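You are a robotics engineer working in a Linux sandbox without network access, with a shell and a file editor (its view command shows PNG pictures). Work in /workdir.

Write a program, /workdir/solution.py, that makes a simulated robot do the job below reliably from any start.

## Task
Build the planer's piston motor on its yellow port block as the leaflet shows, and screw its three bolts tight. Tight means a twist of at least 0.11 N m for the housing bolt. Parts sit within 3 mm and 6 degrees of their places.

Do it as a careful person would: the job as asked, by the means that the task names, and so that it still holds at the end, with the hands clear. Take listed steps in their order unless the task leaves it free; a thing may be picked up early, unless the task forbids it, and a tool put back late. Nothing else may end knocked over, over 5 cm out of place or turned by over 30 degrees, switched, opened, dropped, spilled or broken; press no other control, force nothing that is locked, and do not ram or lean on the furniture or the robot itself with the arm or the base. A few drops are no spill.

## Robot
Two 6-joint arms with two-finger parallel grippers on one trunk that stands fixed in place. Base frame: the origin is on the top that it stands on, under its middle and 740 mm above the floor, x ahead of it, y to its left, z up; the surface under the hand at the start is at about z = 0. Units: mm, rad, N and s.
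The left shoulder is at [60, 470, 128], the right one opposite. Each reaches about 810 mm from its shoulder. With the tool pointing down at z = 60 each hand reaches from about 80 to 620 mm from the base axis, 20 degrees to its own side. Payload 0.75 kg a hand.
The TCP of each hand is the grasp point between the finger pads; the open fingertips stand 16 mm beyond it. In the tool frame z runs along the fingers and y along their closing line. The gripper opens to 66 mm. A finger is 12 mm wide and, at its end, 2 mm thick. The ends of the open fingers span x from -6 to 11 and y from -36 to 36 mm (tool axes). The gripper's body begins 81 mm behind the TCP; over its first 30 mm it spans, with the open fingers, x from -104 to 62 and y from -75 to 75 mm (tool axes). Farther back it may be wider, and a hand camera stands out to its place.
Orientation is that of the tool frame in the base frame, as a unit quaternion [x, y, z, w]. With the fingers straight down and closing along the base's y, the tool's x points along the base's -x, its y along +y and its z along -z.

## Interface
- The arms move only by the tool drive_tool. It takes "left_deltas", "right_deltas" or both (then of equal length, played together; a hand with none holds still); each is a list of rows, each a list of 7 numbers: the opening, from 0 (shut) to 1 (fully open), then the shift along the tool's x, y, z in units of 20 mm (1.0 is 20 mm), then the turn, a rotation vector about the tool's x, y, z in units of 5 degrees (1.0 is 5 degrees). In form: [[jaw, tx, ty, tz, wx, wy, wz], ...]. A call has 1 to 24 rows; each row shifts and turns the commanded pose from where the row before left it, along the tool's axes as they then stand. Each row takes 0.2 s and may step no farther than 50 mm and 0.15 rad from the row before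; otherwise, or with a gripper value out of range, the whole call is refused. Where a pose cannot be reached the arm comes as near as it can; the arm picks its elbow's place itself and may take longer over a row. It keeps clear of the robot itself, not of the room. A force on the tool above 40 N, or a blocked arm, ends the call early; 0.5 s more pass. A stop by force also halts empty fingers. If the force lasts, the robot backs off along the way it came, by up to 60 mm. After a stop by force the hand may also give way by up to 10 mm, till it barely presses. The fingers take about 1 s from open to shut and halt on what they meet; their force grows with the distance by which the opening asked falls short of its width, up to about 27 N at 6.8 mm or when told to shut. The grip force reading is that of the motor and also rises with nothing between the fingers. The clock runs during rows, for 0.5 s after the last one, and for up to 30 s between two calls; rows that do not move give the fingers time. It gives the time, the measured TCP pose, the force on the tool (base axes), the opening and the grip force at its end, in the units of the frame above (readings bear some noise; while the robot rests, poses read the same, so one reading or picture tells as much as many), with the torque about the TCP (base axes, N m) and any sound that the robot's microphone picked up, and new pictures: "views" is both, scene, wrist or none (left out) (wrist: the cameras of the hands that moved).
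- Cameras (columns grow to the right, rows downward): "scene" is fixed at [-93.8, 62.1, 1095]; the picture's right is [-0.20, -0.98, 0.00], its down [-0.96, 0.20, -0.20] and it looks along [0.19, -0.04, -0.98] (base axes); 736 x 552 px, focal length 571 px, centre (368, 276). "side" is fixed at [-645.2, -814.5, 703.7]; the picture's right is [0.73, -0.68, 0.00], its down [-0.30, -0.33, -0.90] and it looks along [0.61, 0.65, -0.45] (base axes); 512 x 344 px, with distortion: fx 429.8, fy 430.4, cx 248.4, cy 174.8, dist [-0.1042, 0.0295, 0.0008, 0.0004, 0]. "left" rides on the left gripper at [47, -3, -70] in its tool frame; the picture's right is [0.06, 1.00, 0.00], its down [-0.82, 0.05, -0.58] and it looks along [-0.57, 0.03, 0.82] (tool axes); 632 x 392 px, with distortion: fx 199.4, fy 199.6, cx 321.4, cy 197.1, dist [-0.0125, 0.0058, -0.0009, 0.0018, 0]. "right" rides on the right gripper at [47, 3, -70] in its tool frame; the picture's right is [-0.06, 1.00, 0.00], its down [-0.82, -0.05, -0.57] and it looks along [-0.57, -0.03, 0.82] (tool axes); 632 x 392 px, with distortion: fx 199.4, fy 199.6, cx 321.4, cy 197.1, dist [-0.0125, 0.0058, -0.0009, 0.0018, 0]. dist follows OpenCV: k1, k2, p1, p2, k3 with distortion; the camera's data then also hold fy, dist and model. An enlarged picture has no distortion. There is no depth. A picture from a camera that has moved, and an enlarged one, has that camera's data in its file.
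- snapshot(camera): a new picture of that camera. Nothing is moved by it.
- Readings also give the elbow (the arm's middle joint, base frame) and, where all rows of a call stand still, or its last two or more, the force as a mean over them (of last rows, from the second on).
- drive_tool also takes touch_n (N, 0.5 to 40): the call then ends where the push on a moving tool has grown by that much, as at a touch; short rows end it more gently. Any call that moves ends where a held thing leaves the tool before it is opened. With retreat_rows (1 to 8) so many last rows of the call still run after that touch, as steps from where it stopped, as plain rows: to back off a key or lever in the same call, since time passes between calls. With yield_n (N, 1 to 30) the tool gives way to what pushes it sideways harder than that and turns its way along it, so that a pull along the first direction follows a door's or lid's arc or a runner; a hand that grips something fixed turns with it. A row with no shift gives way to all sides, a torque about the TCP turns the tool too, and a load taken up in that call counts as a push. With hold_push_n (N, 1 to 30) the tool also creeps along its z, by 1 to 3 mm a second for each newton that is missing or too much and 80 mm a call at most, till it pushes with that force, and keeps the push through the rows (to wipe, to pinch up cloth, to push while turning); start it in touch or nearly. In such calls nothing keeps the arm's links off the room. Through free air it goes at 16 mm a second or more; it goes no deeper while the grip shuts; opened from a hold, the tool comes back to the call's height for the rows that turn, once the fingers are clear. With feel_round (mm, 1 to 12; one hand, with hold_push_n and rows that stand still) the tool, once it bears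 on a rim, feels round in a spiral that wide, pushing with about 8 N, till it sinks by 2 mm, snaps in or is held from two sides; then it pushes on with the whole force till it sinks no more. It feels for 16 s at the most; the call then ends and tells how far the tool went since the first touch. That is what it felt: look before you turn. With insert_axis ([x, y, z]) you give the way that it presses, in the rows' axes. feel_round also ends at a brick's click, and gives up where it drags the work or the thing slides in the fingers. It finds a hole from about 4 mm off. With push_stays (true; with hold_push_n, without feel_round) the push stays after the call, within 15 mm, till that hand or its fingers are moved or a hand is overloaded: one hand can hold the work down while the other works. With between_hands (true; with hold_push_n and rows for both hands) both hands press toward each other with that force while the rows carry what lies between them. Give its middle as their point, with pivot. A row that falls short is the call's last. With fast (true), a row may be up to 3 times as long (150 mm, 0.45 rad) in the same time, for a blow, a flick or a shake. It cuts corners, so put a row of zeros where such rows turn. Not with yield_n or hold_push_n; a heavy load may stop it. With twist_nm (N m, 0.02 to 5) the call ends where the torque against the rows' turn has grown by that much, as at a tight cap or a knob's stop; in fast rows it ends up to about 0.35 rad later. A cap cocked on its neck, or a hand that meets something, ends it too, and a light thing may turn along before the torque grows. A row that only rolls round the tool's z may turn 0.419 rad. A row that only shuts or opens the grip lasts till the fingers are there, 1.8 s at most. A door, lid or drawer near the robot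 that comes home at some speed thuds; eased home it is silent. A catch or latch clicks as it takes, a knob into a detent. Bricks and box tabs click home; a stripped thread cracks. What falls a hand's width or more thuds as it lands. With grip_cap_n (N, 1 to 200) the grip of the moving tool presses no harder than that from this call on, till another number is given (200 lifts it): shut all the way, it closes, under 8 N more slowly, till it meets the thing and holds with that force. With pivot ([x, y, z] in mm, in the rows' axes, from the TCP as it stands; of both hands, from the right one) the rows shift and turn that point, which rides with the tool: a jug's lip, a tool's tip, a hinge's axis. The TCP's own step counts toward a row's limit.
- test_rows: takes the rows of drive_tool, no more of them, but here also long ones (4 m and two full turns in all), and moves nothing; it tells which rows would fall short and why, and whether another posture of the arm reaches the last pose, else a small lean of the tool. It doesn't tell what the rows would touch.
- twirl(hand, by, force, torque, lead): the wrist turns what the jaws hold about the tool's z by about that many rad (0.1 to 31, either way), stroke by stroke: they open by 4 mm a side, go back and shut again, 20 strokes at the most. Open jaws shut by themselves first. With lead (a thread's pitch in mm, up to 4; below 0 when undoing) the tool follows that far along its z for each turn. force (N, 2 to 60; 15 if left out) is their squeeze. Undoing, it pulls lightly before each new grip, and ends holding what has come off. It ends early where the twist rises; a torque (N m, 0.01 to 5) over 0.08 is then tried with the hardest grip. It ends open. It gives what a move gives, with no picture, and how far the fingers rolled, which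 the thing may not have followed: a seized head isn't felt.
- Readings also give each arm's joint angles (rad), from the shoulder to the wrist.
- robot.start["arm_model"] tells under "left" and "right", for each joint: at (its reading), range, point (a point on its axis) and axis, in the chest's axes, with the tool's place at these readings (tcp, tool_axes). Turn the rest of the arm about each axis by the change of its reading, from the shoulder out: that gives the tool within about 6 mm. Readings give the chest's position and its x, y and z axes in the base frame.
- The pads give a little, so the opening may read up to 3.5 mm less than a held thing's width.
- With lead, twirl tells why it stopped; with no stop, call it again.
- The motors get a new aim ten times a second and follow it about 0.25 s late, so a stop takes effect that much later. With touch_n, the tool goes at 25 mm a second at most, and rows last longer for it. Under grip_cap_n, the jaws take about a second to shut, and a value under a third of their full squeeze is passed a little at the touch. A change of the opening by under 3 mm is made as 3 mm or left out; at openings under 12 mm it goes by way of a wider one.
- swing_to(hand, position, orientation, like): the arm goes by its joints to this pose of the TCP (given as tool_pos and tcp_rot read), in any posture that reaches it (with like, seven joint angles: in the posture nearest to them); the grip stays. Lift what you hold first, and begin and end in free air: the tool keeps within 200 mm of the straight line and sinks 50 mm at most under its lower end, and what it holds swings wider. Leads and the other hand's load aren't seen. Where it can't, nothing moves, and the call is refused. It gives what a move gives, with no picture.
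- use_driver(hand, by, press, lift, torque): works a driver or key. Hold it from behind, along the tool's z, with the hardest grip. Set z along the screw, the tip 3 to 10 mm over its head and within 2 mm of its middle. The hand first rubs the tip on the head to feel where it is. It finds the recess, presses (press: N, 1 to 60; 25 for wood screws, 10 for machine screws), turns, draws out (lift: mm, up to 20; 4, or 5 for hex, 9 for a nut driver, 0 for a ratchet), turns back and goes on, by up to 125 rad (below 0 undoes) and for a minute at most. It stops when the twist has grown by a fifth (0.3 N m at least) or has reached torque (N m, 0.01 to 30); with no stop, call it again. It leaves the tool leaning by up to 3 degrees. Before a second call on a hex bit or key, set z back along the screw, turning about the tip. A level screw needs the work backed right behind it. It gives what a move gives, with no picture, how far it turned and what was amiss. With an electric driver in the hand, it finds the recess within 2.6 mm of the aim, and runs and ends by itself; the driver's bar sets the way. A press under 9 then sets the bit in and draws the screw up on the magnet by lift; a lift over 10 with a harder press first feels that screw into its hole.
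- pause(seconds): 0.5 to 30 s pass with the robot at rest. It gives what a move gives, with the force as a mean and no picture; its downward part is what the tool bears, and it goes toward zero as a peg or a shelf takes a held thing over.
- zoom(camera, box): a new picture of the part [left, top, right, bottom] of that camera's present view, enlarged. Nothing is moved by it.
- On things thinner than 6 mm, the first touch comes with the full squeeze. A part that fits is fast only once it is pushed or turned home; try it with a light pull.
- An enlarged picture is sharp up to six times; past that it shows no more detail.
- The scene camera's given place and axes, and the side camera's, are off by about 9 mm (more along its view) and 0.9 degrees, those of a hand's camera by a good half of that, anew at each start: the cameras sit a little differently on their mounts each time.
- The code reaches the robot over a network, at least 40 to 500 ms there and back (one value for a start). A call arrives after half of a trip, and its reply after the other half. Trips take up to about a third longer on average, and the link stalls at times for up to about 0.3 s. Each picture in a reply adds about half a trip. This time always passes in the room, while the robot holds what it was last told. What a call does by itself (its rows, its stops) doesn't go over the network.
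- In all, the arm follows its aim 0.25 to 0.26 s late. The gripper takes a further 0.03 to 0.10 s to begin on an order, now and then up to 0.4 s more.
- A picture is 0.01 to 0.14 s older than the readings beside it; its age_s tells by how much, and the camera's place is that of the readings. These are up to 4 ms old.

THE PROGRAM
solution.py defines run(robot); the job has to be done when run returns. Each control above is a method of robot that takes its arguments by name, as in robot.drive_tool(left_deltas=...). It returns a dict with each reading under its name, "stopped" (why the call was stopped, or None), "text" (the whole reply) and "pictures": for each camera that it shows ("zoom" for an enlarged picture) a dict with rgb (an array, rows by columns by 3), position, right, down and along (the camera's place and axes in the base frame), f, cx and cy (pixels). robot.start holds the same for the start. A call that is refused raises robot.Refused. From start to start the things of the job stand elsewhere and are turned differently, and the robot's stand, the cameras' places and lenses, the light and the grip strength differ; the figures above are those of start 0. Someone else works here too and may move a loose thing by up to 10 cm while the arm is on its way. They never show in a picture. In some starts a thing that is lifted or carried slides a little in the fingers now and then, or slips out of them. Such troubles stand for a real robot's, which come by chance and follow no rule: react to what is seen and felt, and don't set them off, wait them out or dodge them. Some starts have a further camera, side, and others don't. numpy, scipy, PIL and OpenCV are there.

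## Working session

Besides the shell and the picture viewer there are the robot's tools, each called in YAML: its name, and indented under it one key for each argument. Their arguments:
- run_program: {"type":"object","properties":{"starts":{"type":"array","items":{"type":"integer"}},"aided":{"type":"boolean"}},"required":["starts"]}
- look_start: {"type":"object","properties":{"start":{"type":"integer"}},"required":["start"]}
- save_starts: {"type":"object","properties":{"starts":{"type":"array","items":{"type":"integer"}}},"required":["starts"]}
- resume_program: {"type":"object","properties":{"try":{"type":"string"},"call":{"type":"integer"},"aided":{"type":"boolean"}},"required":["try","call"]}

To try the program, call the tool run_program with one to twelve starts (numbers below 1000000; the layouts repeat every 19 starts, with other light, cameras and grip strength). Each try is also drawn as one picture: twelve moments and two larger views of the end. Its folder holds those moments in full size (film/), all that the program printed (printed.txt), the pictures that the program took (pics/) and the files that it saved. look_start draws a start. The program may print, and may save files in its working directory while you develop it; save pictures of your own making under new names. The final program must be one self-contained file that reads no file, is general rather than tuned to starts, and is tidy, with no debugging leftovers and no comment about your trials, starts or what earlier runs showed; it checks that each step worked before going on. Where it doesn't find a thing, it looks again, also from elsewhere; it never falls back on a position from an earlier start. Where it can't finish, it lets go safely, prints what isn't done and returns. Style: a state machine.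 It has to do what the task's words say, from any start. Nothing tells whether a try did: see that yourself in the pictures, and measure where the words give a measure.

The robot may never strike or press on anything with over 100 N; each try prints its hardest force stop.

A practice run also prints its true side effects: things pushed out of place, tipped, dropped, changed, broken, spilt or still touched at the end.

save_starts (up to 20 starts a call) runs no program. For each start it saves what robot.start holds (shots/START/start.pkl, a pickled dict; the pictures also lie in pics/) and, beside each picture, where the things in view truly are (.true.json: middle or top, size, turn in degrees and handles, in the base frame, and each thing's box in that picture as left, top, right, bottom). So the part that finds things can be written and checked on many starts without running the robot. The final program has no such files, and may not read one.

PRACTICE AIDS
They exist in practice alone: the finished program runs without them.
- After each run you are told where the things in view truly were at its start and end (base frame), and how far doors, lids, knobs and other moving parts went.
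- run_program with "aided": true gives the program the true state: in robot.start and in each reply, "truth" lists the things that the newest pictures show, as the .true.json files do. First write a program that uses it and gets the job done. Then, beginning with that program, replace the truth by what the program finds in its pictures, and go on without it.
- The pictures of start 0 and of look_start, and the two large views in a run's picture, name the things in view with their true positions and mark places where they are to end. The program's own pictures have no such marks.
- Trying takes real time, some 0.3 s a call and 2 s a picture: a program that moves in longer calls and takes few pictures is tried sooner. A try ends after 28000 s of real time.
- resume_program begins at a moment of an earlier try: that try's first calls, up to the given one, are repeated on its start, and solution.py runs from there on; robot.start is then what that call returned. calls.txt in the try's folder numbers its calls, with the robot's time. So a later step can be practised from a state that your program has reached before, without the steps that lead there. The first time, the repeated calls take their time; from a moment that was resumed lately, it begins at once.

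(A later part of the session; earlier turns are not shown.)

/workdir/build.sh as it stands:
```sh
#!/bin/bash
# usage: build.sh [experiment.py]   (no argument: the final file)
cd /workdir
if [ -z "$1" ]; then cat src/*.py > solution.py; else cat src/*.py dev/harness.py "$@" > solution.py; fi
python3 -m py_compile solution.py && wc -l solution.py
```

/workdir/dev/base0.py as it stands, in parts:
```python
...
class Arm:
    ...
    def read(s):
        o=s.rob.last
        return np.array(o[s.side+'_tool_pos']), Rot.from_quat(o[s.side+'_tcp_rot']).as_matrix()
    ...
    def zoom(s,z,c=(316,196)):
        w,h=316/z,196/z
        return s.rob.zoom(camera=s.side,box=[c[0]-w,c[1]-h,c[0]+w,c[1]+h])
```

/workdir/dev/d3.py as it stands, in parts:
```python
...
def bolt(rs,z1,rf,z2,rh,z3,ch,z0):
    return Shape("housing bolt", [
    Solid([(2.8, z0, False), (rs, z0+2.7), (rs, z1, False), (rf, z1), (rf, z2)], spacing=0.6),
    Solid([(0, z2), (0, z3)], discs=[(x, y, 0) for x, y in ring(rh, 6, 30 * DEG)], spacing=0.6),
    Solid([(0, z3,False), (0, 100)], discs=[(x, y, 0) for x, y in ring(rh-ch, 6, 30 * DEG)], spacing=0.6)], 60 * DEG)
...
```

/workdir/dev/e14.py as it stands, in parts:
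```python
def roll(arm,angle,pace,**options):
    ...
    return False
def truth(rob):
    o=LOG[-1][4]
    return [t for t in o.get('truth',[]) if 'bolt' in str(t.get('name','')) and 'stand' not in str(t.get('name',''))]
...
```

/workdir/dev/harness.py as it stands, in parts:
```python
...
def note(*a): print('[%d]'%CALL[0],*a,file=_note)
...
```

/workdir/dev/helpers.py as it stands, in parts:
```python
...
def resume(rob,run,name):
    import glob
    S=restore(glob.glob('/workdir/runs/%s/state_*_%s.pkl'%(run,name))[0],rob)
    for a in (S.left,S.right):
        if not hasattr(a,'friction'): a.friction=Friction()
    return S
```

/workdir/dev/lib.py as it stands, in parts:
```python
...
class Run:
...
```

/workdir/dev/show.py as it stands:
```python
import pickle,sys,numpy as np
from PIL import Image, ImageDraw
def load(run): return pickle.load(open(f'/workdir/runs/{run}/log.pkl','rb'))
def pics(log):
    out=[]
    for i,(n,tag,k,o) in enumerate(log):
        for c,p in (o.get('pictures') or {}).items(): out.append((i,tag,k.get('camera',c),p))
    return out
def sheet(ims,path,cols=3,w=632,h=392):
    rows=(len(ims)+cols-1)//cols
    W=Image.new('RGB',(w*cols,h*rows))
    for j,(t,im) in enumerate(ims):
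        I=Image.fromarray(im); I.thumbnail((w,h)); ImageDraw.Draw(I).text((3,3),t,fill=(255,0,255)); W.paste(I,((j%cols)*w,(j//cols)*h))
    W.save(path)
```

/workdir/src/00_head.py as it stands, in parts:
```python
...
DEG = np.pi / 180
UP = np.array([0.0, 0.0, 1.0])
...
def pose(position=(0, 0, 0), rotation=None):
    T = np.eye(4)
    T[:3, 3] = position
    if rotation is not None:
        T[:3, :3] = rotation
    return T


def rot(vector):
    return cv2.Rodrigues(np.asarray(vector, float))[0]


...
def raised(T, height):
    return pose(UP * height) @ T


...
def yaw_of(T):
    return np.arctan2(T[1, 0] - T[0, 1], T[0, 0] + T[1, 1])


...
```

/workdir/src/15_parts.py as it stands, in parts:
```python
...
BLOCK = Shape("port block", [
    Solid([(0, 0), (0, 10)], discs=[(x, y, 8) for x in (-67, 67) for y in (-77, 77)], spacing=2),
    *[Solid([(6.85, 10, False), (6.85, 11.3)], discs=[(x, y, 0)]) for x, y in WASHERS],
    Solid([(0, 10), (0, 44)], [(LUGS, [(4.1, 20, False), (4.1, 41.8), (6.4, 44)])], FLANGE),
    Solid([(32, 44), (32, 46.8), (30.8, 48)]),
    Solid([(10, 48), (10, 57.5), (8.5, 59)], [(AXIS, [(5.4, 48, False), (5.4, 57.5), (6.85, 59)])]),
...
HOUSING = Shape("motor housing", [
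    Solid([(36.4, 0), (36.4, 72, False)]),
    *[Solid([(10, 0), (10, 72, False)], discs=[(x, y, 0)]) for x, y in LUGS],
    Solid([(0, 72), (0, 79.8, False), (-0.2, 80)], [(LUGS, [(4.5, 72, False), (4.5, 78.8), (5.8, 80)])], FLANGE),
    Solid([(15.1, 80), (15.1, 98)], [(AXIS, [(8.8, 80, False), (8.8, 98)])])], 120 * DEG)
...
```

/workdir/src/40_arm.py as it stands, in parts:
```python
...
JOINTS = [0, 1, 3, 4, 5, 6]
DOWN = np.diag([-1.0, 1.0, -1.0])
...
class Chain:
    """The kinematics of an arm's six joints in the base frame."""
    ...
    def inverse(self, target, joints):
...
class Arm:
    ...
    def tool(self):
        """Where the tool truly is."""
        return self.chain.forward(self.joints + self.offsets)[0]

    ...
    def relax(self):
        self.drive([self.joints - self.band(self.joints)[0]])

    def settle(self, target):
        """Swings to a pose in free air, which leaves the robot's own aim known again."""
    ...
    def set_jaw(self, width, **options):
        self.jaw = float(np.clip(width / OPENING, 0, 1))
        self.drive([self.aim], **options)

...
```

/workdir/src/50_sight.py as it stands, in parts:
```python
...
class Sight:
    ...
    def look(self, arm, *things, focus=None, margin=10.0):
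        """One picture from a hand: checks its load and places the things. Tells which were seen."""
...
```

```bash
cd /workdir && grep -v "fit \|  mv " runs/023_start1/notes.txt | cut -c1-330
```

```text
[122] [-0.01 -0.   -1.  ] [ 331.1 -414.   374.2] [[  -1.     -0.     -0.01  330.3 ]
 [  -0.      1.     -0.   -414.3 ]
 [   0.01   -0.     -1.    279.2 ]
 [   0.      0.      0.      1.  ]]
[124] truth []
[126] q [ 1.34  0.65  0.79 -0.02  1.66 -2.08]
[133] BOLT z [ -0.29   1.52 -81.48] 45.36837704080622 truth []
[136] tips [ 0.38  0.05 92.85] [ 1.34  0.65  0.86 -0.01  1.62 -2.08]
[137] shut 11.9
[138] roll 4.699999906203849 lag [  3.35 -38.33  19.96  -1.04 -22.07  12.1 ] torque [-0.02, 0.06, 0.01] force [0.3, -1.4, 0.2] w 11.9 28.6 [('stopped', None), ('time', 286.6)]
[138] tips [ 0.06 -1.88 91.89]
[141] BOLT z [ -0.38   0.81 -82.35] 136.75656137259784 truth []
[142] roll -5.235987755982989 lag [  1.1  -30.88  16.11  -1.29 -15.34  -7.71] torque [0.08, -0.05, 0.0] force [-1.4, -7.1, -3.3] w 20.1 0.1 [('stopped', None), ('time', 294.3)]
[143] BOLT z [ -0.65   0.44 -82.05] 136.76814842391735 truth []
[146] tips [-0.62  0.12 92.26] [ 1.35  0.63  0.89 -0.02  1.6  -2.63]
[147] shut 11.9
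[149] roll 5.25000010716578 lag [ 1.84 -3.14 23.74  3.16 -9.27 11.28] torque [0.09, 0.03, 0.0] force [0.9, -3.2, 7.7] w 11.9 28.8 [('stopped', None), ('time', 308.8)]
[149] tips [-0.93 -0.88 91.13]
[152] BOLT z [ -0.63  -0.06 -83.24] -163.35277522154112 truth []
[153] roll -5.235987755982989 lag [  1.42 -31.15  18.38  -1.08 -10.83  -4.71] torque [0.03, 0.02, 0.01] force [0.4, 0.6, -0.5] w 20.1 0.1 [('stopped', None), ('time', 316.7)]
[154] BOLT z [ -0.86  -0.23 -82.98] -163.2599587473268 truth []
[155] tips [ 0.46 -0.32 91.39] [ 1.35  0.63  0.9  -0.02  1.59 -2.63]
[156] shut 11.9
[158] roll 5.250000128209816 lag [  3.7   -4.76  27.02  -1.2  -11.01   8.28] torque [0.22, 0.15, 0.02] force [1.0, -2.0, 8.9] w 11.9 29.2 [('stopped', None), ('time', 327.6)]
[158] tips [-1.4   0.85 90.19]
[161] BOLT z [ -0.74  -0.64 -84.27] -103.72547208486316 truth []
[162] roll -5.235987755982989 lag [  1.18 -31.46  11.97  -3.38  -7.91  -8.71] torque [-0.1, 0.02, -0.01] force [0.9, 5.6, 1.0] w 20.1 0.1 [('stopped', None), ('time', 335.5)]
[163] BOLT z [ -0.93  -0.77 -84.12] -103.61277737902269 truth []
[164] tips [ 0.17 -0.5  92.09] [ 1.34  0.63  0.9  -0.01  1.59 -2.63]
[165] shut 11.9
[167] roll 5.247999964266107 lag [  4.81  -4.46  26.54  -0.19 -12.13   9.28] torque [0.1, -0.01, 0.01] force [-0.2, -2.1, 10.6] w 11.9 28.9 [('stopped', None), ('time', 346.2)]
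[167] tips [ 0.16  1.81 90.98]
[170] BOLT z [ -0.78  -1.09 -85.38] -43.6147692120381 truth []
[171] roll -5.235987755982989 lag [  0.68 -30.95  16.38  -1.26 -11.78 -12.71] torque [-0.04, 0.05, -0.04] force [0.8, 1.6, 0.1] w 20.1 0.1 [('stopped', None), ('time', 354.2)]
[172] BOLT z [ -0.99  -1.17 -85.2 ] -43.41598855937484 truth []
[175] tips [-0.26  0.88 92.18] [ 1.35  0.64  0.9  -0.02  1.59 -2.63]
[176] shut 11.9
[178] roll 5.25399999496106 lag [ 3.42 -2.84 22.08 -0.57 -7.06 12.28] torque [0.17, 0.04, 0.04] force [1.5, 0.9, 8.8] w 11.9 29.5 [('stopped', None), ('time', 368.6)]
[178] tips [ 1.01  1.39 90.79]
[181] BOLT z [ -0.82  -1.45 -86.54] 16.470728005494237 truth []
[182] roll -5.235987755982989 lag [  1.37 -31.64  16.19  -1.19  -9.94 -11.71] torque [0.06, 0.0, 0.0] force [0.1, 1.0, 0.2] w 20.1 0.0 [('stopped', None), ('time', 376.1)]
[183] BOLT z [ -1.02  -1.5  -86.3 ] 16.657668826894103 truth []
[184] tips [ 0.29 -0.06 92.27] [ 1.35  0.64  0.9  -0.02  1.59 -2.63]
[185] shut 11.9
[187] roll 5.248000207767741 lag [ 4.23 -4.64 26.05 -1.35 -9.12  6.28] torque [-0.09, 0.07, 0.05] force [2.2, 6.3, 15.0] w 11.9 29.0 [('stopped', None), ('time', 386.9)]
[187] tips [ 1.49 -0.47 91.  ]
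[190] BOLT z [ -0.82  -1.7  -87.64] 76.49255076621473 truth []
[191] roll -5.235987755982989 lag [  0.6  -30.78  15.65  -0.42 -13.91  -7.71] torque [-0.03, 0.0, 0.05] force [0.3, -1.1, -0.6] w 20.1 0.1 [('stopped', None), ('time', 394.7)]
[192] BOLT z [ -1.01  -1.73 -87.45] 76.61442346971239 truth []
[195] tips [ 0.44 -0.22 92.12] [ 1.34  0.64  0.9  -0.01  1.59 -2.63]
[196] shut 11.9
[198] roll 5.251999972449049 lag [ 3.82 -4.58 24.9  -1.09 -9.7  10.28] torque [0.18, 0.0, 0.04] force [1.3, -2.5, 7.8] w 11.9 28.8 [('stopped', None), ('time', 408.9)]
[198] tips [ 0.56 -1.27 90.85]
[201] BOLT z [ -0.84  -1.78 -88.88] 136.2017124502976 truth []
[202] roll -5.235987755982989 lag [  1.17 -31.64  15.29  -1.03 -11.27  -9.71] torque [-0.12, 0.01, 0.0] force [0.6, 1.1, 0.8] w 20.1 0.1 [('stopped', None), ('time', 416.5)]
[203] BOLT z [ -0.95  -1.7  -88.73] 136.54435860531177 truth []
[203] tips [-0.75 -0.29 92.18] [ 1.34  0.64  0.9  -0.01  1.59 -2.62]
[204] shut 11.9
[206] drive_tool STOPPED stopped in row 9 (right hand): the torque grew by the amount asked; the commanded pose is now the measured one | time: 423.0 left_tool_pos: [353.7, 474.5, 242.4] left_tcp_rot: [-0.025, 1.0, 0.013, 0.013] left_force: [-0.4, -0.9, 0.8] left_ft_torque: [0.01, -0.02, -0.02] left_grip_width: 39.4 left_grasp_f
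[206] roll 5.25200006232688 lag [   1.31   -5.52   28.49    1.81   -8.05 3588.28] torque [-0.06, 0.02, -0.05] force [-0.2, 1.0, 0.5] w 12.2 28.8 [('stopped', 'stopped in row 9 (right hand): the torque grew by the amount asked; the commanded pose is now the measured one'), ('time', 423.0), ('stopped in row 9 (right hand)', 'the t
[206] tips [ 0.28 -1.31 91.8 ]
[207] pause [-0.01, 0.0, -0.02] [0.4, 0.0, 0.1] [1.342, 0.644, 0.0, 0.894, -0.012, 1.587, -0.976]
[208] BOLT z [ -0.89  -1.73 -88.71] 44.25118032438507 truth []
[212] BOLT z [ -0.91  -1.52 -88.73] 44.23737886995562 truth []
```

```bash
cd /workdir/dev && python3 - <<'E'
from lib import *
r=Run('023_start1')
print(r.by[206][4]['text'][:200]); print([k for k in r.by[206][4]]); print(r.by[208][4].keys()); print(r.by[208][4].get('truth'))
E
ls ../runs/023_start1; cat > e15.py <<'E'
def dev_main(rob):
    S=resume(rob,'023_start1','stop'); R=S.right
    for k in range(22):
        roll(R,0.012 if k<14 else 0.05,0.1); o=rob.pause(seconds=0.5); note('   pause',o['right_ft_torque'],o['right_joint angles'][-1],o['right_grip_width'],o['text'][o['text'].find('chest axes')+62:])
    roll(R,1.5,0.2); o=rob.pause(seconds=0.5); note('   pause',o['right_ft_torque'],o['right_joint angles'][-1],o['right_grip_width'],o['text'][o['text'].find('chest axes')+62:])
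    R.relax(); R.set_jaw(20); R.settle(raised(R.tool(),30)); B=S.by[BLOCK.name]; bolt=S.bolts[0]; S.look(R,B,S.by[HOUSING.name],bolt); note(bolt.pose[:3,3],yaw_of(bolt.pose)/DEG)
E
cd .. && python3 - <<'E'
s=open('/workdir/dev/e14.py').read(); open('/workdir/dev/roll.py','w').write(s[:s.index('def truth')])
E
./build.sh dev/helpers.py dev/roll.py dev/e15.py
```

```text
time: 423.0
left_tool_pos: [353.7, 474.5, 242.4]
left_tcp_rot: [-0.025, 1.0, 0.013, 0.013]
left_force: [-0.4, -0.9, 0.8]
left_ft_torque: [0.01, -0.02, -0.02]
left_grip_width: 39.4
left_grasp_force: 0.
['stopped', 'text', 'time', 'left_tool_pos', 'left_tcp_rot', 'left_force', 'left_ft_torque', 'left_grip_width', 'left_grasp_force', 'left_joint angles', 'left_elbow', 'right_tool_pos', 'right_tcp_rot', 'right_force', 'right_ft_torque', 'right_grip_width', 'right_grasp_force', 'right_joint angles', 'right_elbow', "right joints allow a turn about the tool's z of", 'chest position', 'chest axes', 'stopped in row 9 (right hand)', 'truth']
dict_keys(['stopped', 'text', '3.46 times; it has an f, cx and cy of its own', 'truth', 'cam'])
[{'name': 'valve plate', 'centre': [75.0, 145.0, 16.0], 'size': [59.0, 59.0, 5.0], 'yaw': -70.0, 'tilt': 0, 'foot_top_z': [13.0, 18.0]}, {'name': 'cylinder barrel', 'centre': [180.0, 167.0, 24.0], 'size': [60.0, 60.0, 48.0], 'yaw': -102.0, 'tilt': 0, 'foot_top_z': [0.0, 48.0]}, {'name': 'ball guide', 'centre': [262.0, 170.0, 7.0], 'size': [29.0, 29.0, 14.0], 'yaw': -65.0, 'tilt': 0, 'foot_top_z': [0.0, 14.0]}, {'name': 'piston retainer', 'centre': [75.0, 235.0, 15.0], 'size': [60.0, 60.0, 4.0], 'yaw': -90.0, 'tilt': 0, 'foot_top_z': [13.0, 17.0]}, {'name': 'motor piston', 'centre': [59.0, -169.0, 29.0], 'size': [14.0, 14.0, 49.0], 'yaw': -90.0, 'tilt': 0, 'foot_top_z': [4.0, 53.0]},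 {'name': 'motor piston', 'centre': [59.0, -215.0, 29.0], 'size': [14.0, 14.0, 49.0], 'yaw': -90.0, 'tilt': 0, 'foot_top_z': [4.0, 53.0]}, {'name': 'motor piston', 'centre': [59.0, -261.0, 29.0], 'size': [14.0, 14.0, 49.0], 'yaw': -90.0, 'tilt': 0, 'foot_top_z': [4.0, 53.0]}, {'name': 'motor piston', 'centre': [105.0, -169.0, 29.0], 'size': [14.0, 14.0, 49.0], 'yaw': -90.0, 'tilt': 0, 'foot_top_z': [4.0, 53.0]}, {'name': 'motor piston', 'centre': [105.0, -215.0, 29.0], 'size': [14.0, 14.0, 49.0], 'yaw': -90.0, 'tilt': 0, 'foot_top_z': [4.0, 53.0]}, {'name': 'motor piston', 'centre': [105.0, -261.0, 29.0], 'size': [14.0, 14.0, 49.0], 'yaw': -90.0, 'tilt': 0, 'foot_top_z': [4.0, 53.0]}, {'name': 'motor piston', 'centre': [151.0, -169.0, 29.0], 'size': [14.0, 14.0, 49.0], 'yaw': -90.0, 'tilt': 0, 'foot_top_z': [4.0, 53.0]}, {'name': 'motor piston', 'centre': [151.0, -215.0, 29.0], 'size': [14.0, 14.0, 49.0], 'yaw': -90.0, 'tilt': 0, 'foot_top_z': [4.0, 53.0]}, {'name': 'motor piston', 'centre': [151.0, -261.0, 29.0], 'size': [14.0, 14.0, 49.0], 'yaw': -90.0, 'tilt': 0, 'foot_top_z': [4.0, 53.0]}, {'name': 'drive shaft', 'centre': [250.0, -166.0, 58.0], 'size': [19.0, 19.0, 107.0], 'yaw': -90.0, 'tilt': 0, 'foot_top_z': [4.0, 111.0]}, {'name': 'thrust plate', 'centre': [75.0, 325.0, 16.0], 'size': [59.0, 59.0, 5.0], 'yaw': -90.0, 'tilt': 0, 'foot_top_z': [13.0, 18.0]}, {'name': 'motor housing', 'centre': [219.0, 0.0, 93.0], 'size': [101.0, 97.0, 98.0], 'yaw': -91.0, 'tilt': 0, 'foot_top_z': [44.0, 142.0]}]
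calls.txt
film
film.png
log.pkl
notes.txt
pics
printed.txt
solution.py
state_0208_stop.pkl
1198 solution.py
```

resume_program:
  try: "023_start1"
  call: 208

```text
start 1: the program ran to its end; ended at 477 s after 50 calls; force stops 0; side effects: none; picture: runs/024_start1/film.png
truly, at the start (base frame, mm): valve plate middle [75.0, 145.0, 16.0], turned -70.0 degrees; cylinder barrel middle [180.0, 167.0, 24.0], turned -102.0 degrees; ball guide middle [262.0, 170.0, 7.0], turned -65.0 degrees; piston retainer middle [75.0, 235.0, 15.0], turned -90.0 degrees; motor piston middle [59.0, -169.0, 29.0], turned -90.0 degrees; motor piston middle [59.0, -215.0, 29.0], turned -90.0 degrees; motor piston middle [59.0, -261.0, 29.0], turned -90.0 degrees; motor piston middle [105.0, -169.0, 29.0], turned -90.0 degrees; motor piston middle [105.0, -215.0, 29.0], turned -90.0 degrees; motor piston middle [105.0, -261.0, 29.0], turned -90.0 degrees; motor piston middle [151.0, -169.0, 29.0], turned -90.0 degrees; motor piston middle [151.0, -215.0, 29.0], turned -90.0 degrees; motor piston middle [151.0, -261.0, 29.0], turned -90.0 degrees; drive shaft middle [250.0, -166.0, 58.0], turned -90.0 degrees; thrust plate middle [75.0, 325.0, 16.0], turned -90.0 degrees; motor housing middle [226.0, 285.0, 49.0], turned -89.0 degrees
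truly, at the end (base frame, mm): valve plate middle [75.0, 145.0, 16.0], turned -70.0 degrees; cylinder barrel middle [180.0, 167.0, 24.0], turned -102.0 degrees; ball guide middle [262.0, 170.0, 7.0], turned -65.0 degrees; piston retainer middle [75.0, 235.0, 15.0], turned -90.0 degrees; motor piston middle [59.0, -169.0, 29.0], turned -90.0 degrees; motor piston middle [59.0, -215.0, 29.0], turned -90.0 degrees; motor piston middle [59.0, -261.0, 29.0], turned -90.0 degrees; motor piston middle [105.0, -169.0, 29.0], turned -90.0 degrees; motor piston middle [105.0, -215.0, 29.0], turned -90.0 degrees; motor piston middle [105.0, -261.0, 29.0], turned -90.0 degrees; motor piston middle [151.0, -169.0, 29.0], turned -90.0 degrees; motor piston middle [151.0, -215.0, 29.0], turned -90.0 degrees; motor piston middle [151.0, -261.0, 29.0], turned -90.0 degrees; drive shaft middle [250.0, -166.0, 58.0], turned -90.0 degrees; thrust plate middle [75.0, 325.0, 16.0], turned -90.0 degrees; motor housing middle [219.0, 0.0, 93.0], turned -91.0 degrees
calls 258 wall 183 cpu 1
```

```bash
cd /workdir && grep -v "fit \|  mv " runs/024_start1/notes.txt | sed 's/lag \[.* \([-0-9.]*\) *\] torque/lag \1 torque/; s/\[(.stopped., None), //' | cut -c1-200; cd dev; python3 - <<'E'
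from lib import *
r=Run('023_start1'); print(r.by[206][4]["right joints allow a turn about the tool's z of"])
E
```

```text
[209] roll 0.012 lag  torque [0.2, -0.04, 0.05] force [-0.9, -7.1, -1.8] w 11.9 29.0 ('time', 425.9)]
[210]    pause [0.19, -0.05, 0.01] -0.976 11.9 ]
[211] roll 0.012 lag  torque [0.19, -0.01, 0.24] force [-1.5, -7.9, -0.6] w 11.9 28.9 ('time', 427.9)]
[212]    pause [0.22, 0.02, 0.13] -0.969 11.9 ]
[213] roll 0.012 lag  torque [-0.14, 0.08, 0.22] force [1.0, 2.3, 6.2] w 11.9 28.5 ('time', 430.0)]
[214]    pause [-0.22, 0.04, 0.15] -0.96 11.9 ]
[215] roll 0.012 lag  torque [0.17, 0.03, 0.22] force [-0.8, -7.4, -0.1] w 11.9 29.0 ('time', 432.0)]
[216]    pause [-0.15, -0.07, 0.11] -0.951 11.9 ]
[217] roll 0.012 lag  torque [0.17, 0.01, 0.17] force [-0.9, -8.4, 0.1] w 11.9 28.8 ('time', 434.1)]
[218]    pause [0.22, 0.02, 0.16] -0.935 11.9 ]
[219] roll 0.012 lag  torque [-0.16, -0.1, 0.23] force [1.6, 2.0, 5.5] w 11.9 29.4 ('time', 436.1)]
[220]    pause [-0.17, -0.07, 0.15] -0.925 11.9 ]
[221] roll 0.012 lag  torque [-0.13, 0.07, 0.25] force [1.0, 1.6, 5.3] w 11.9 28.8 ('time', 438.2)]
[222]    pause [-0.18, 0.09, 0.17] -0.909 12.2 ]
[223] roll 0.012 lag  torque [0.19, 0.02, 0.24] force [-0.9, -7.8, -1.8] w 11.9 29.3 ('time', 440.3)]
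[224]    pause [0.21, 0.02, 0.12] -0.902 12.2 ]
[225] roll 0.012 lag  torque [-0.17, -0.09, 0.28] force [1.3, 1.6, 5.3] w 12.2 28.8 ('time', 442.3)]
[226]    pause [-0.18, -0.05, 0.17] -0.892 12.2 ]
[227] roll 0.012 lag  torque [0.23, 0.01, 0.27] force [-0.6, -8.9, -0.1] w 12.2 29.3 ('time', 444.4)]
[228]    pause [0.19, 0.01, 0.23] -0.88 12.2 ]
[229] roll 0.012 lag  torque [-0.18, -0.11, 0.26] force [1.4, 0.9, 5.6] w 12.2 28.7 ('time', 446.4)]
[230]    pause [-0.18, -0.07, 0.18] -0.867 12.2 ]
[231] roll 0.012 lag  torque [0.12, 0.08, 0.32] force [0.8, -1.8, 0.1] w 12.2 29.0 ('time', 448.5)]
[232]    pause [0.11, 0.06, 0.24] -0.857 12.2 ]
[233] roll 0.012 lag  torque [0.08, 0.06, 0.31] force [0.6, -1.6, -0.4] w 12.2 29.1 ('time', 450.5)]
[234]    pause [0.1, 0.04, 0.21] -0.845 12.2 ]
[235] roll 0.012 lag  torque [0.1, -0.16, 0.26] force [-1.3, -1.7, 0.5] w 12.2 28.6 ('time', 452.6)]
[236]    pause [0.11, -0.21, 0.23] -0.834 12.2 ]
[237] roll 0.05 lag  torque [-0.1, -0.07, 0.31] force [1.1, 4.3, 8.0] w 12.2 29.0 ('time', 454.6)]
[238]    pause [-0.09, -0.11, 0.2] -0.782 12.2 ]
[239] roll 0.05 lag  torque [0.1, -0.16, 0.29] force [0.4, -1.5, 0.3] w 12.6 28.7 ('time', 456.7)]
[240]    pause [0.15, -0.02, 0.22] -0.733 12.6 ]
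[241] roll 0.05 lag  torque [0.02, -0.04, 0.28] force [1.6, -1.9, -0.1] w 12.9 28.6 ('time', 458.7)]
[242]    pause [0.06, -0.16, 0.22] -0.688 12.9 ]
[243] roll 0.05 lag  torque [0.05, -0.05, 0.21] force [0.9, -0.9, -0.1] w 13.3 28.8 ('time', 460.8)]
[244]    pause [0.08, -0.17, 0.2] -0.634 13.3 ]
[245] roll 0.05 lag  torque [0.05, -0.1, 0.24] force [0.1, -1.3, -0.6] w 13.3 29.0 ('time', 462.8)]
[246]    pause [0.05, -0.18, 0.18] -0.585 13.3 ]
[247] roll 0.05 lag  torque [0.0, -0.1, 0.18] force [0.2, -1.6, -1.4] w 13.3 29.6 ('time', 464.9)]
[248]    pause [0.07, -0.18, 0.19] -0.531 13.3 ]
[249] roll 0.05 lag  torque [0.06, 0.01, 0.21] force [-0.2, -2.0, 0.1] w 13.6 28.9 ('time', 466.9)]
[250]    pause [0.1, 0.02, 0.15] -0.48 13.6 ]
[251] roll 0.05 lag  torque [0.05, -0.1, 0.16] force [0.0, -2.0, 0.9] w 13.6 28.7 ('time', 469.0)]
[252]    pause [0.08, -0.12, 0.14] -0.428 13.6 ]
[253] roll 1.5 lag  torque [0.19, 0.01, -0.06] force [-0.5, -5.2, 1.0] w 12.2 29.1 ('time', 472.4)]
[254]    pause [0.19, 0.0, -0.04] 1.084 12.2 ]
[258] [182.64  38.79  34.89] 40.21205122017214
[4.014, -1.92]
```

```bash
cd /workdir && ls shots | tr '\n' ' '; python3 - <<'E'
import json,glob,pickle,numpy as np
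for s in sorted(int(x.split('/')[-1]) for x in glob.glob('/workdir/shots/*')):
    T={}
    for f in glob.glob('/workdir/shots/%d/pics/*.true.json'%s):
        d=json.load(open(f)); d=d if isinstance(d,list) else d.get('things',d)
        for t in d:
            T.setdefault(t['name'],{})[tuple(t['centre'])]=t
    st=pickle.load(open('/workdir/shots/%d/start.pkl'%s,'rb'))
    out=[]
    for n,v in T.items():
        c=np.mean(list(v.keys()),axis=0); out.append('%s(%d,%d,%d;%d)'%(n.split()[-1][:4] if 'plate' not in n else n[:4],*c,list(v.values())[0]['yaw']))
    print(s,' '.join(out),'R',st['right_tool_pos'],'L',st['left_tool_pos'], 'side' in st['pictures'])
E
```

```text
0 1 10 11 12 13 14 15 16 17 18 2 3 4 5 6 7 8 9 0 valv(75,145,16;-70) barr(175,179,24;-86) guid(295,129,7;-108) reta(75,235,15;-90) pist(105,-215,29;-90) shaf(250,-166,58;-90) thru(75,325,16;-90) hous(210,320,49;-80) R [279.5, -311.8, 352.8] L [395.5, 470.5, 204.3] True
1 valv(75,145,16;-70) barr(180,167,24;-102) guid(262,170,7;-65) reta(75,235,15;-90) pist(105,-215,29;-90) shaf(250,-166,58;-90) thru(75,325,16;-90) hous(226,285,49;-89) R [330.5, -414.5, 279.1] L [396.5, 470.7, 274.4] True
2 valv(75,145,16;-70) barr(161,146,24;-96) guid(236,163,7;-112) reta(75,235,15;-90) pist(105,-215,29;-90) shaf(250,-166,58;-90) thru(75,325,16;-90) hous(286,265,49;-102) R [294.5, -334.4, 307.0] L [396.9, 470.4, 303.9] True
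3 valv(75,145,16;-70) barr(174,146,24;-76) guid(307,158,7;-117) reta(75,235,15;-90) pist(105,-215,29;-90) shaf(250,-166,58;-90) thru(75,325,16;-90) hous(290,276,49;-80) R [334.6, -426.5, 333.8] L [395.5, 469.8, 204.3] True
4 valv(75,145,16;-70) barr(165,177,24;-84) guid(237,138,7;-82) reta(75,235,15;-90) pist(105,-215,29;-90) shaf(250,-166,58;-90) thru(75,325,16;-90) hous(255,313,49;-98) R [347.6, -388.1, 303.8] L [397.0, 470.4, 299.0] True
5 valv(75,145,16;-70) barr(192,155,24;-79) guid(280,202,7;-82) reta(75,235,15;-90) pist(105,-215,29;-90) shaf(250,-166,58;-90) thru(75,325,16;-90) hous(301,310,49;-55) R [256.2, -331.1, 365.0] L [396.1, 469.5, 204.6] True
6 valv(75,145,16;-70) barr(185,140,24;-82) guid(183,206,7;-90) reta(75,235,15;-90) pist(105,-215,29;-90) shaf(250,-166,58;-90) thru(75,325,16;-90) hous(276,256,49;-86) R [275.0, -316.1, 317.8] L [396.0, 469.5, 204.6] True
7 valv(75,145,16;-70) barr(194,166,24;-78) guid(263,166,7;-84) reta(75,235,15;-90) pist(105,-215,29;-90) shaf(250,-166,58;-90) thru(75,325,16;-90) hous(314,314,49;-95) R [349.9, -384.1, 313.6] L [397.0, 470.4, 309.5] True
8 valv(75,145,16;-70) barr(199,162,24;-87) guid(266,154,7;-113) reta(75,239,15;-89) pist(105,-215,29;-90) shaf(250,-166,58;-90) thru(75,325,16;-90) hous(295,296,49;-66) R [340.5, -410.6, 286.7] L [397.1, 469.3, 282.5] True
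9 valv(75,145,16;-70) barr(167,145,24;-99) guid(278,175,7;-105) reta(75,235,15;-90) pist(105,-215,29;-90) shaf(250,-166,58;-90) thru(75,325,16;-90) hous(254,289,49;-57) R [299.5, -462.4, 312.7] L [397.0, 470.9, 309.3] True
10 valv(75,145,16;-70) barr(174,145,24;-101) guid(255,147,7;-67) reta(75,235,15;-90) pist(105,-215,29;-90) shaf(250,-166,58;-90) thru(75,325,16;-90) hous(273,266,49;-49) R [295.7, -462.4, 269.0] L [396.8, 469.8, 263.4] True
11 valv(75,145,16;-70) barr(181,143,24;-92) guid(180,211,7;-93) reta(75,235,15;-90) pist(105,-215,29;-90) shaf(250,-166,58;-90) thru(75,325,16;-90) hous(182,327,49;-79) R [300.5, -344.1, 325.4] L [396.1, 470.5, 204.4] True
12 valv(75,145,16;-70) barr(162,155,24;-85) guid(320,139,7;-119) reta(75,235,15;-90) pist(105,-215,29;-90) shaf(250,-166,58;-90) thru(75,325,16;-90) hous(283,315,49;-48) R [364.4, -395.3, 279.7] L [396.4, 469.5, 275.2] True
13 valv(75,145,16;-70) barr(200,166,24;-98) guid(350,127,7;-95) reta(75,235,15;-90) pist(105,-215,29;-90) shaf(250,-166,58;-90) thru(75,325,16;-90) hous(295,317,49;-103) R [316.7, -440.8, 297.6] L [397.0, 469.4, 293.3] True
14 valv(75,145,16;-70) barr(190,170,24;-74) guid(277,121,7;-89) reta(75,235,15;-90) pist(105,-215,29;-90) shaf(250,-166,58;-90) thru(75,325,16;-90) hous(231,326,49;-61) R [278.6, -417.6, 318.7] L [396.0, 469.8, 204.6] True
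15 valv(75,145,16;-70) barr(192,136,24;-96) guid(297,188,7;-79) reta(75,235,15;-90) pist(105,-215,29;-90) shaf(250,-166,58;-90) thru(75,325,16;-90) hous(245,288,49;-66) R [334.5, -361.4, 327.6] L [395.7, 470.3, 204.6] True
16 valv(75,145,16;-70) barr(174,175,24;-86) guid(305,179,7;-116) reta(75,235,15;-90) pist(105,-215,29;-90) shaf(250,-166,58;-90) thru(75,325,16;-90) hous(252,320,49;-60) R [251.1, -378.1, 264.9] L [396.5, 470.3, 261.2] True
17 valv(75,145,16;-70) barr(170,165,24;-102) guid(315,119,7;-58) reta(76,248,15;-90) pist(105,-215,29;-90) shaf(250,-166,58;-90) thru(75,325,16;-90) hous(283,311,49;-60) R [319.0, -469.9, 258.4] L [396.5, 470.7, 253.2] True
18 valv(75,145,16;-70) barr(186,161,24;-104) guid(335,138,7;-67) reta(75,235,15;-90) pist(105,-215,29;-90) shaf(250,-166,58;-90) thru(75,325,16;-90) hous(253,295,49;-43) R [306.2, -434.6, 295.1] L [396.8, 470.4, 290.7] True
```

View /workdir/start0/pics/000_scene.png

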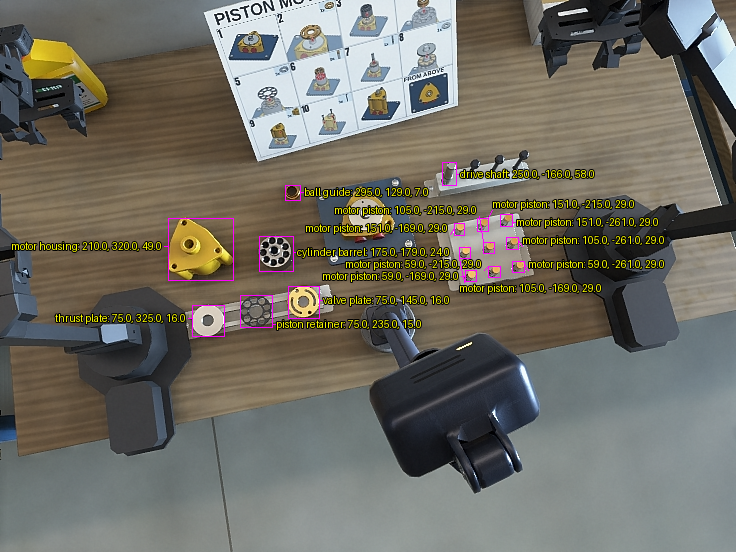

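```bash
cd /workdir && ls -t pics | head -50; ls runs
```

```text
c1.png
001_start0
003_start0
004_start0
004_start1
004_start2
005_start0
005_start1
005_start2
006_start0
006_start1
006_start10
006_start15
006_start18
006_start5
006_start6
007_start0
007_start1
008_start0
008_start1
008_start2
008_start3
008_start4
009_start0
010_start0
011_start0
011_start1
012_start0
012_start3
013_start0
013_start1
013_start2
013_start3
013_start4
014_start1
014_start2
015_start1
015_start2
016_start1
017_start1
018_start1
018_start2
019_start1
020_start1
021_start1
022_start1
023_start1
024_start1
```

```bash
cd /workdir && ls runs/001_start0/pics runs/003_start0/pics | grep png | head -60; cat runs/001_start0/calls.txt | head -30
```

```text
000_left.png
000_right.png
000_scene.png
000_side.png
001_zoom.png
002_zoom.png
003_zoom.png
004_zoom.png
005_zoom.png
006_zoom.png
007_zoom.png
008_zoom.png
010_zoom.png
011_zoom.png
012_zoom.png
000_left.png
000_right.png
000_scene.png
000_side.png
004_left.png
005_zoom.png
006_side.png
007_scene.png
009_left.png
010_zoom.png
011_zoom.png
049_zoom.png
050_zoom.png
053_zoom.png
054_zoom.png
059_zoom.png
060_zoom.png
064_zoom.png
065_zoom.png
068_zoom.png
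070_zoom.png
075_zoom.png
076_zoom.png
081_zoom.png
082_zoom.png
087_zoom.png
088_zoom.png
095_zoom.png
096_zoom.png
101_zoom.png
102_zoom.png
107_zoom.png
108_zoom.png
113_zoom.png
114_zoom.png
116_zoom.png
117_zoom.png
120_zoom.png
121_zoom.png
123_zoom.png
124_zoom.png
126_zoom.png
127_zoom.png
1 0.2 s zoom
2 0.9 s zoom
3 1.7 s zoom
4 2.4 s zoom
5 3.2 s zoom
6 3.9 s zoom
7 4.7 s zoom
8 5.5 s zoom
9 6.3 s zoom
10 7.0 s zoom
11 7.9 s zoom
```

```bash
cd /workdir/dev && python3 - <<'E'
from lib import *
fs=sorted(glob.glob('/workdir/runs/001_start0/pics/*zoom.png'))
sheet([(os.path.basename(f),np.array(Image.open(f).convert('RGB'))) for f in fs[:6]],'/workdir/pics/c1.png',3,640,480)
E
```

```text
(no output)
```

View /workdir/pics/c1.png

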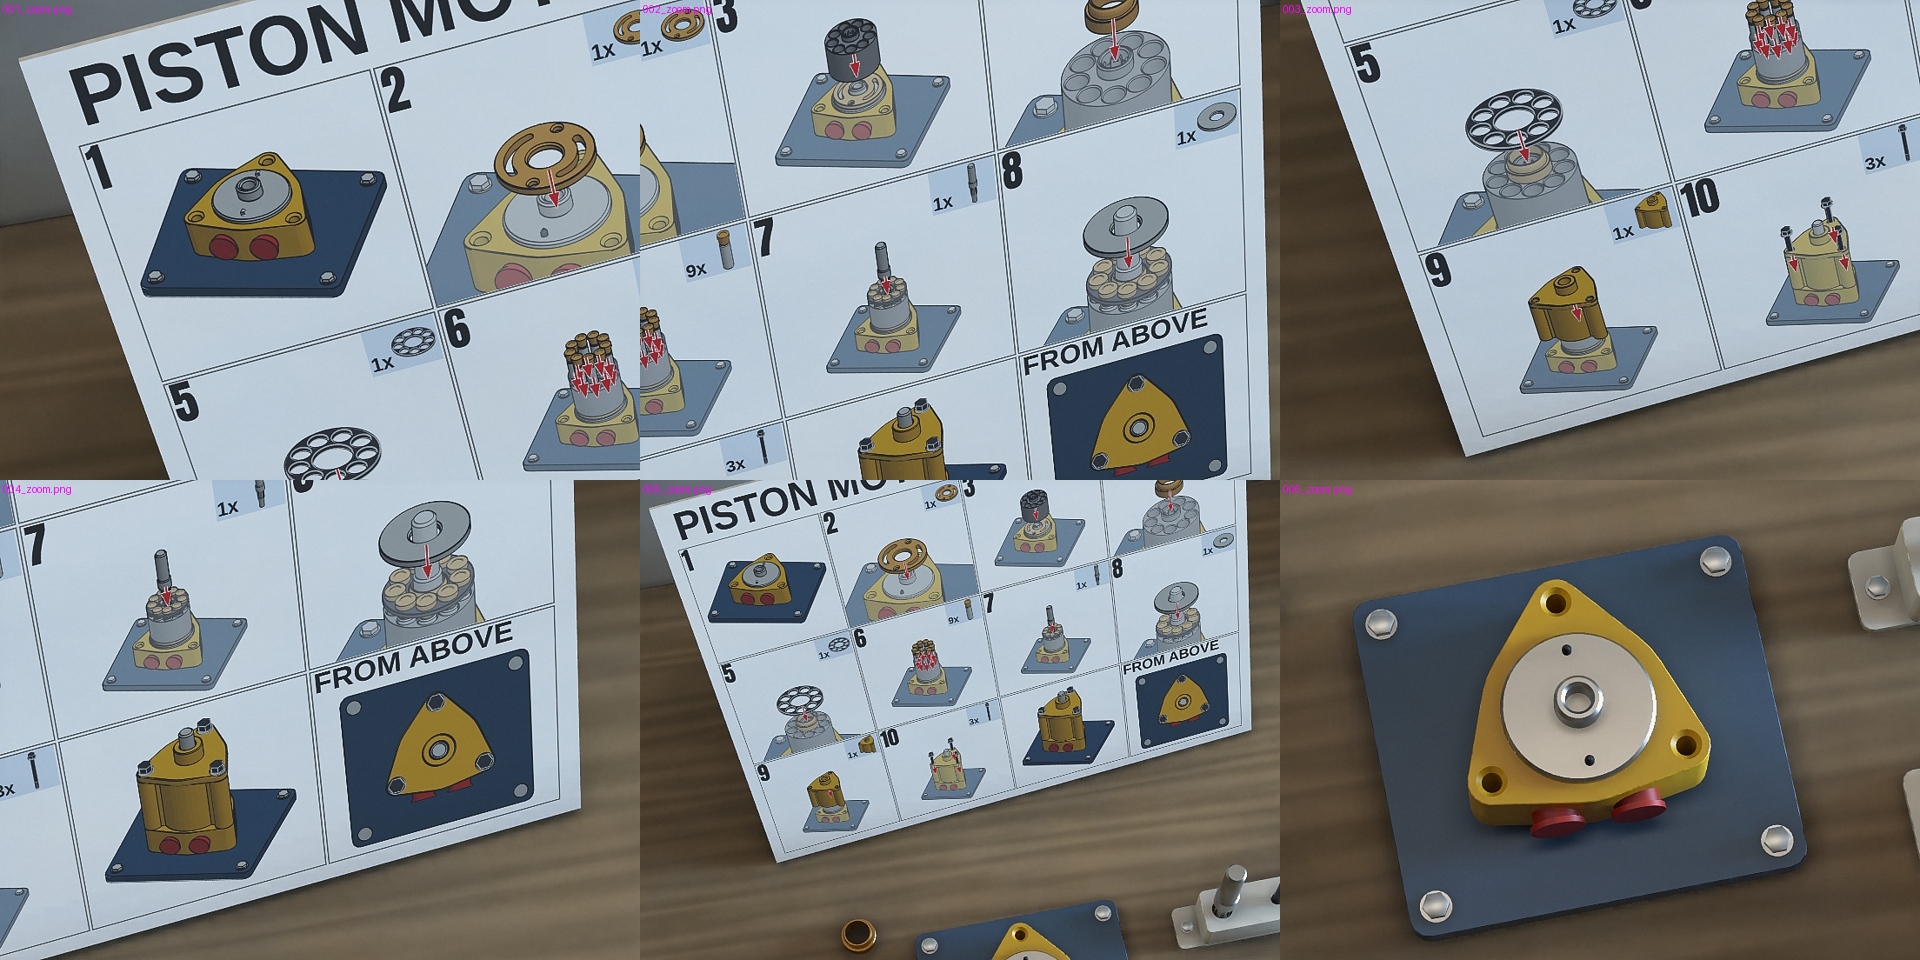

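```bash
cd /workdir/dev && python3 - <<'E'
from lib import *
st=pickle.load(open('/workdir/shots/1/start.pkl','rb'))
for side in ('left','right'):
    m=st['arm_model'][side]; print(side,np.array(m['range'])[JOINTS].tolist()); ch=Chain(st,side); print(ch.points, ch.tool[:3,3])
def top(side,xy,lean):
    ch=Chain(st,side); q=ch.zero.copy(); out=None
    dx,dy=np.array(xy)-ch.points[0,:2]
    for z in range(100,400,2):
        T=pose((*xy,z),rot(UP*np.arctan2(dy,dx))@DOWN)@pose(rotation=rot([0,-lean*DEG,0]))
        try: q=ch.inverse(T,q)
        except Exception: break
        out=(z,np.round(q,2))
        if q[2]<0.25: break
    return out
for side,xy in (('left',(210,0)),('right',(210,0)),('right',(186.5,40.7)),('right',(257,0)),('left',(186.5,40.7))):
    for lean in (0,6,12,18): print(side,xy,lean,top(side,xy,lean))
E
```

```text
left [[-3.05433, 3.05433], [-1.81514, 1.22173], [0.03491, 3.10669], [-3.05433, 3.05433], [-1.8326, 2.19911], [-3.05433, 3.05433]]
[[ 59.9 470.1  80. ]
 [ 59.9 470.1 128. ]
 [101.7 470.2 431. ]
 [299.6 470.6 459.8]
 [398.6 470.8 474.2]
 [397.3 470.8 369.4]] [396.3 470.7 274.4]
right [[-3.05433, 3.05433], [-1.81514, 1.22173], [0.03491, 3.10669], [-3.05433, 3.05433], [-1.8326, 2.19911], [-3.05433, 3.05433]]
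[[  59.9 -469.9   80. ]
 [  59.9 -469.9  128. ]
 [  41.7 -473.7  433.3]
 [ 235.3 -433.6  463.8]
 [ 332.1 -413.6  479. ]
 [ 331.1 -414.   374.2]] [ 330.3 -414.3  279.2]
left (210, 0) 0 (278, array([ 1.26,  0.7 ,  0.31,  0.  ,  2.13, -0.  ]))
left (210, 0) 6 (308, array([ 1.26,  0.67,  0.25,  0.  ,  2.12, -0.  ]))
left (210, 0) 12 (336, array([ 1.26,  0.64,  0.21,  0.  ,  2.09, -0.  ]))
left (210, 0) 18 (362, array([ 1.26,  0.55,  0.29,  0.  ,  1.99, -0.  ]))
right (210, 0) 0 (278, array([ 1.26,  0.7 ,  0.31,  0.  ,  2.13, -0.  ]))
right (210, 0) 6 (308, array([ 1.26,  0.67,  0.26,  0.  ,  2.11, -0.  ]))
right (210, 0) 12 (336, array([ 1.26,  0.63,  0.23,  0.  ,  2.07, -0.  ]))
right (210, 0) 18 (362, array([ 1.26,  0.55,  0.3 ,  0.  ,  1.98, -0.  ]))
right (186.5, 40.7) 0 (228, array([ 1.33,  0.83,  0.26,  0.  ,  2.06, -0.  ]))
right (186.5, 40.7) 6 (262, array([ 1.33,  0.74,  0.3 ,  0.  ,  1.99, -0.  ]))
right (186.5, 40.7) 12 (296, array([ 1.33,  0.71,  0.23,  0.  ,  1.99, -0.  ]))
right (186.5, 40.7) 18 (326, array([ 1.33,  0.63,  0.29,  0.  ,  1.91, -0.  ]))
right (257, 0) 0 (254, array([ 1.17,  0.75,  0.31,  0.  ,  2.08, -0.  ]))
right (257, 0) 6 (286, array([ 1.17,  0.69,  0.3 ,  0.  ,  2.05, -0.  ]))
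right (257, 0) 12 (316, array([ 1.17,  0.64,  0.3 ,  0.  ,  2.  , -0.  ]))
right (257, 0) 18 (344, array([ 1.17,  0.57,  0.33,  0.  ,  1.93, -0.  ]))
left (186.5, 40.7) 0 (336, array([ 1.28,  0.61,  0.25,  0.  ,  2.28, -0.  ]))
left (186.5, 40.7) 6 (358, array([ 1.28,  0.53,  0.31,  0.  ,  2.2 , -0.  ]))
left (186.5, 40.7) 12 (382, array([ 1.28,  0.52,  0.23,  0.  ,  2.18, -0.  ]))
left (186.5, 40.7) 18 (398, array([ 1.28,  0.37,  0.46,  0.  ,  2.  , -0.  ]))
```

```bash
cd /workdir/dev && python3 - <<'E'
from lib import *
ims=[]
for s in (2,3,5,7,12,13,15,17,18):
    st=pickle.load(open('/workdir/shots/%d/start.pkl'%s,'rb')); ims.append((str(s),st['pictures']['scene']['rgb']))
sheet(ims,'/workdir/pics/c1.png',3,640,480)
ims=[]
for s in (2,3,5,7,12,13,15,17,18):
    st=pickle.load(open('/workdir/shots/%d/start.pkl'%s,'rb')); ims.append((str(s),st['pictures']['side']['rgb']))
sheet(ims,'/workdir/pics/c2.png',3,600,400)
E
```

```text
(no output)
```

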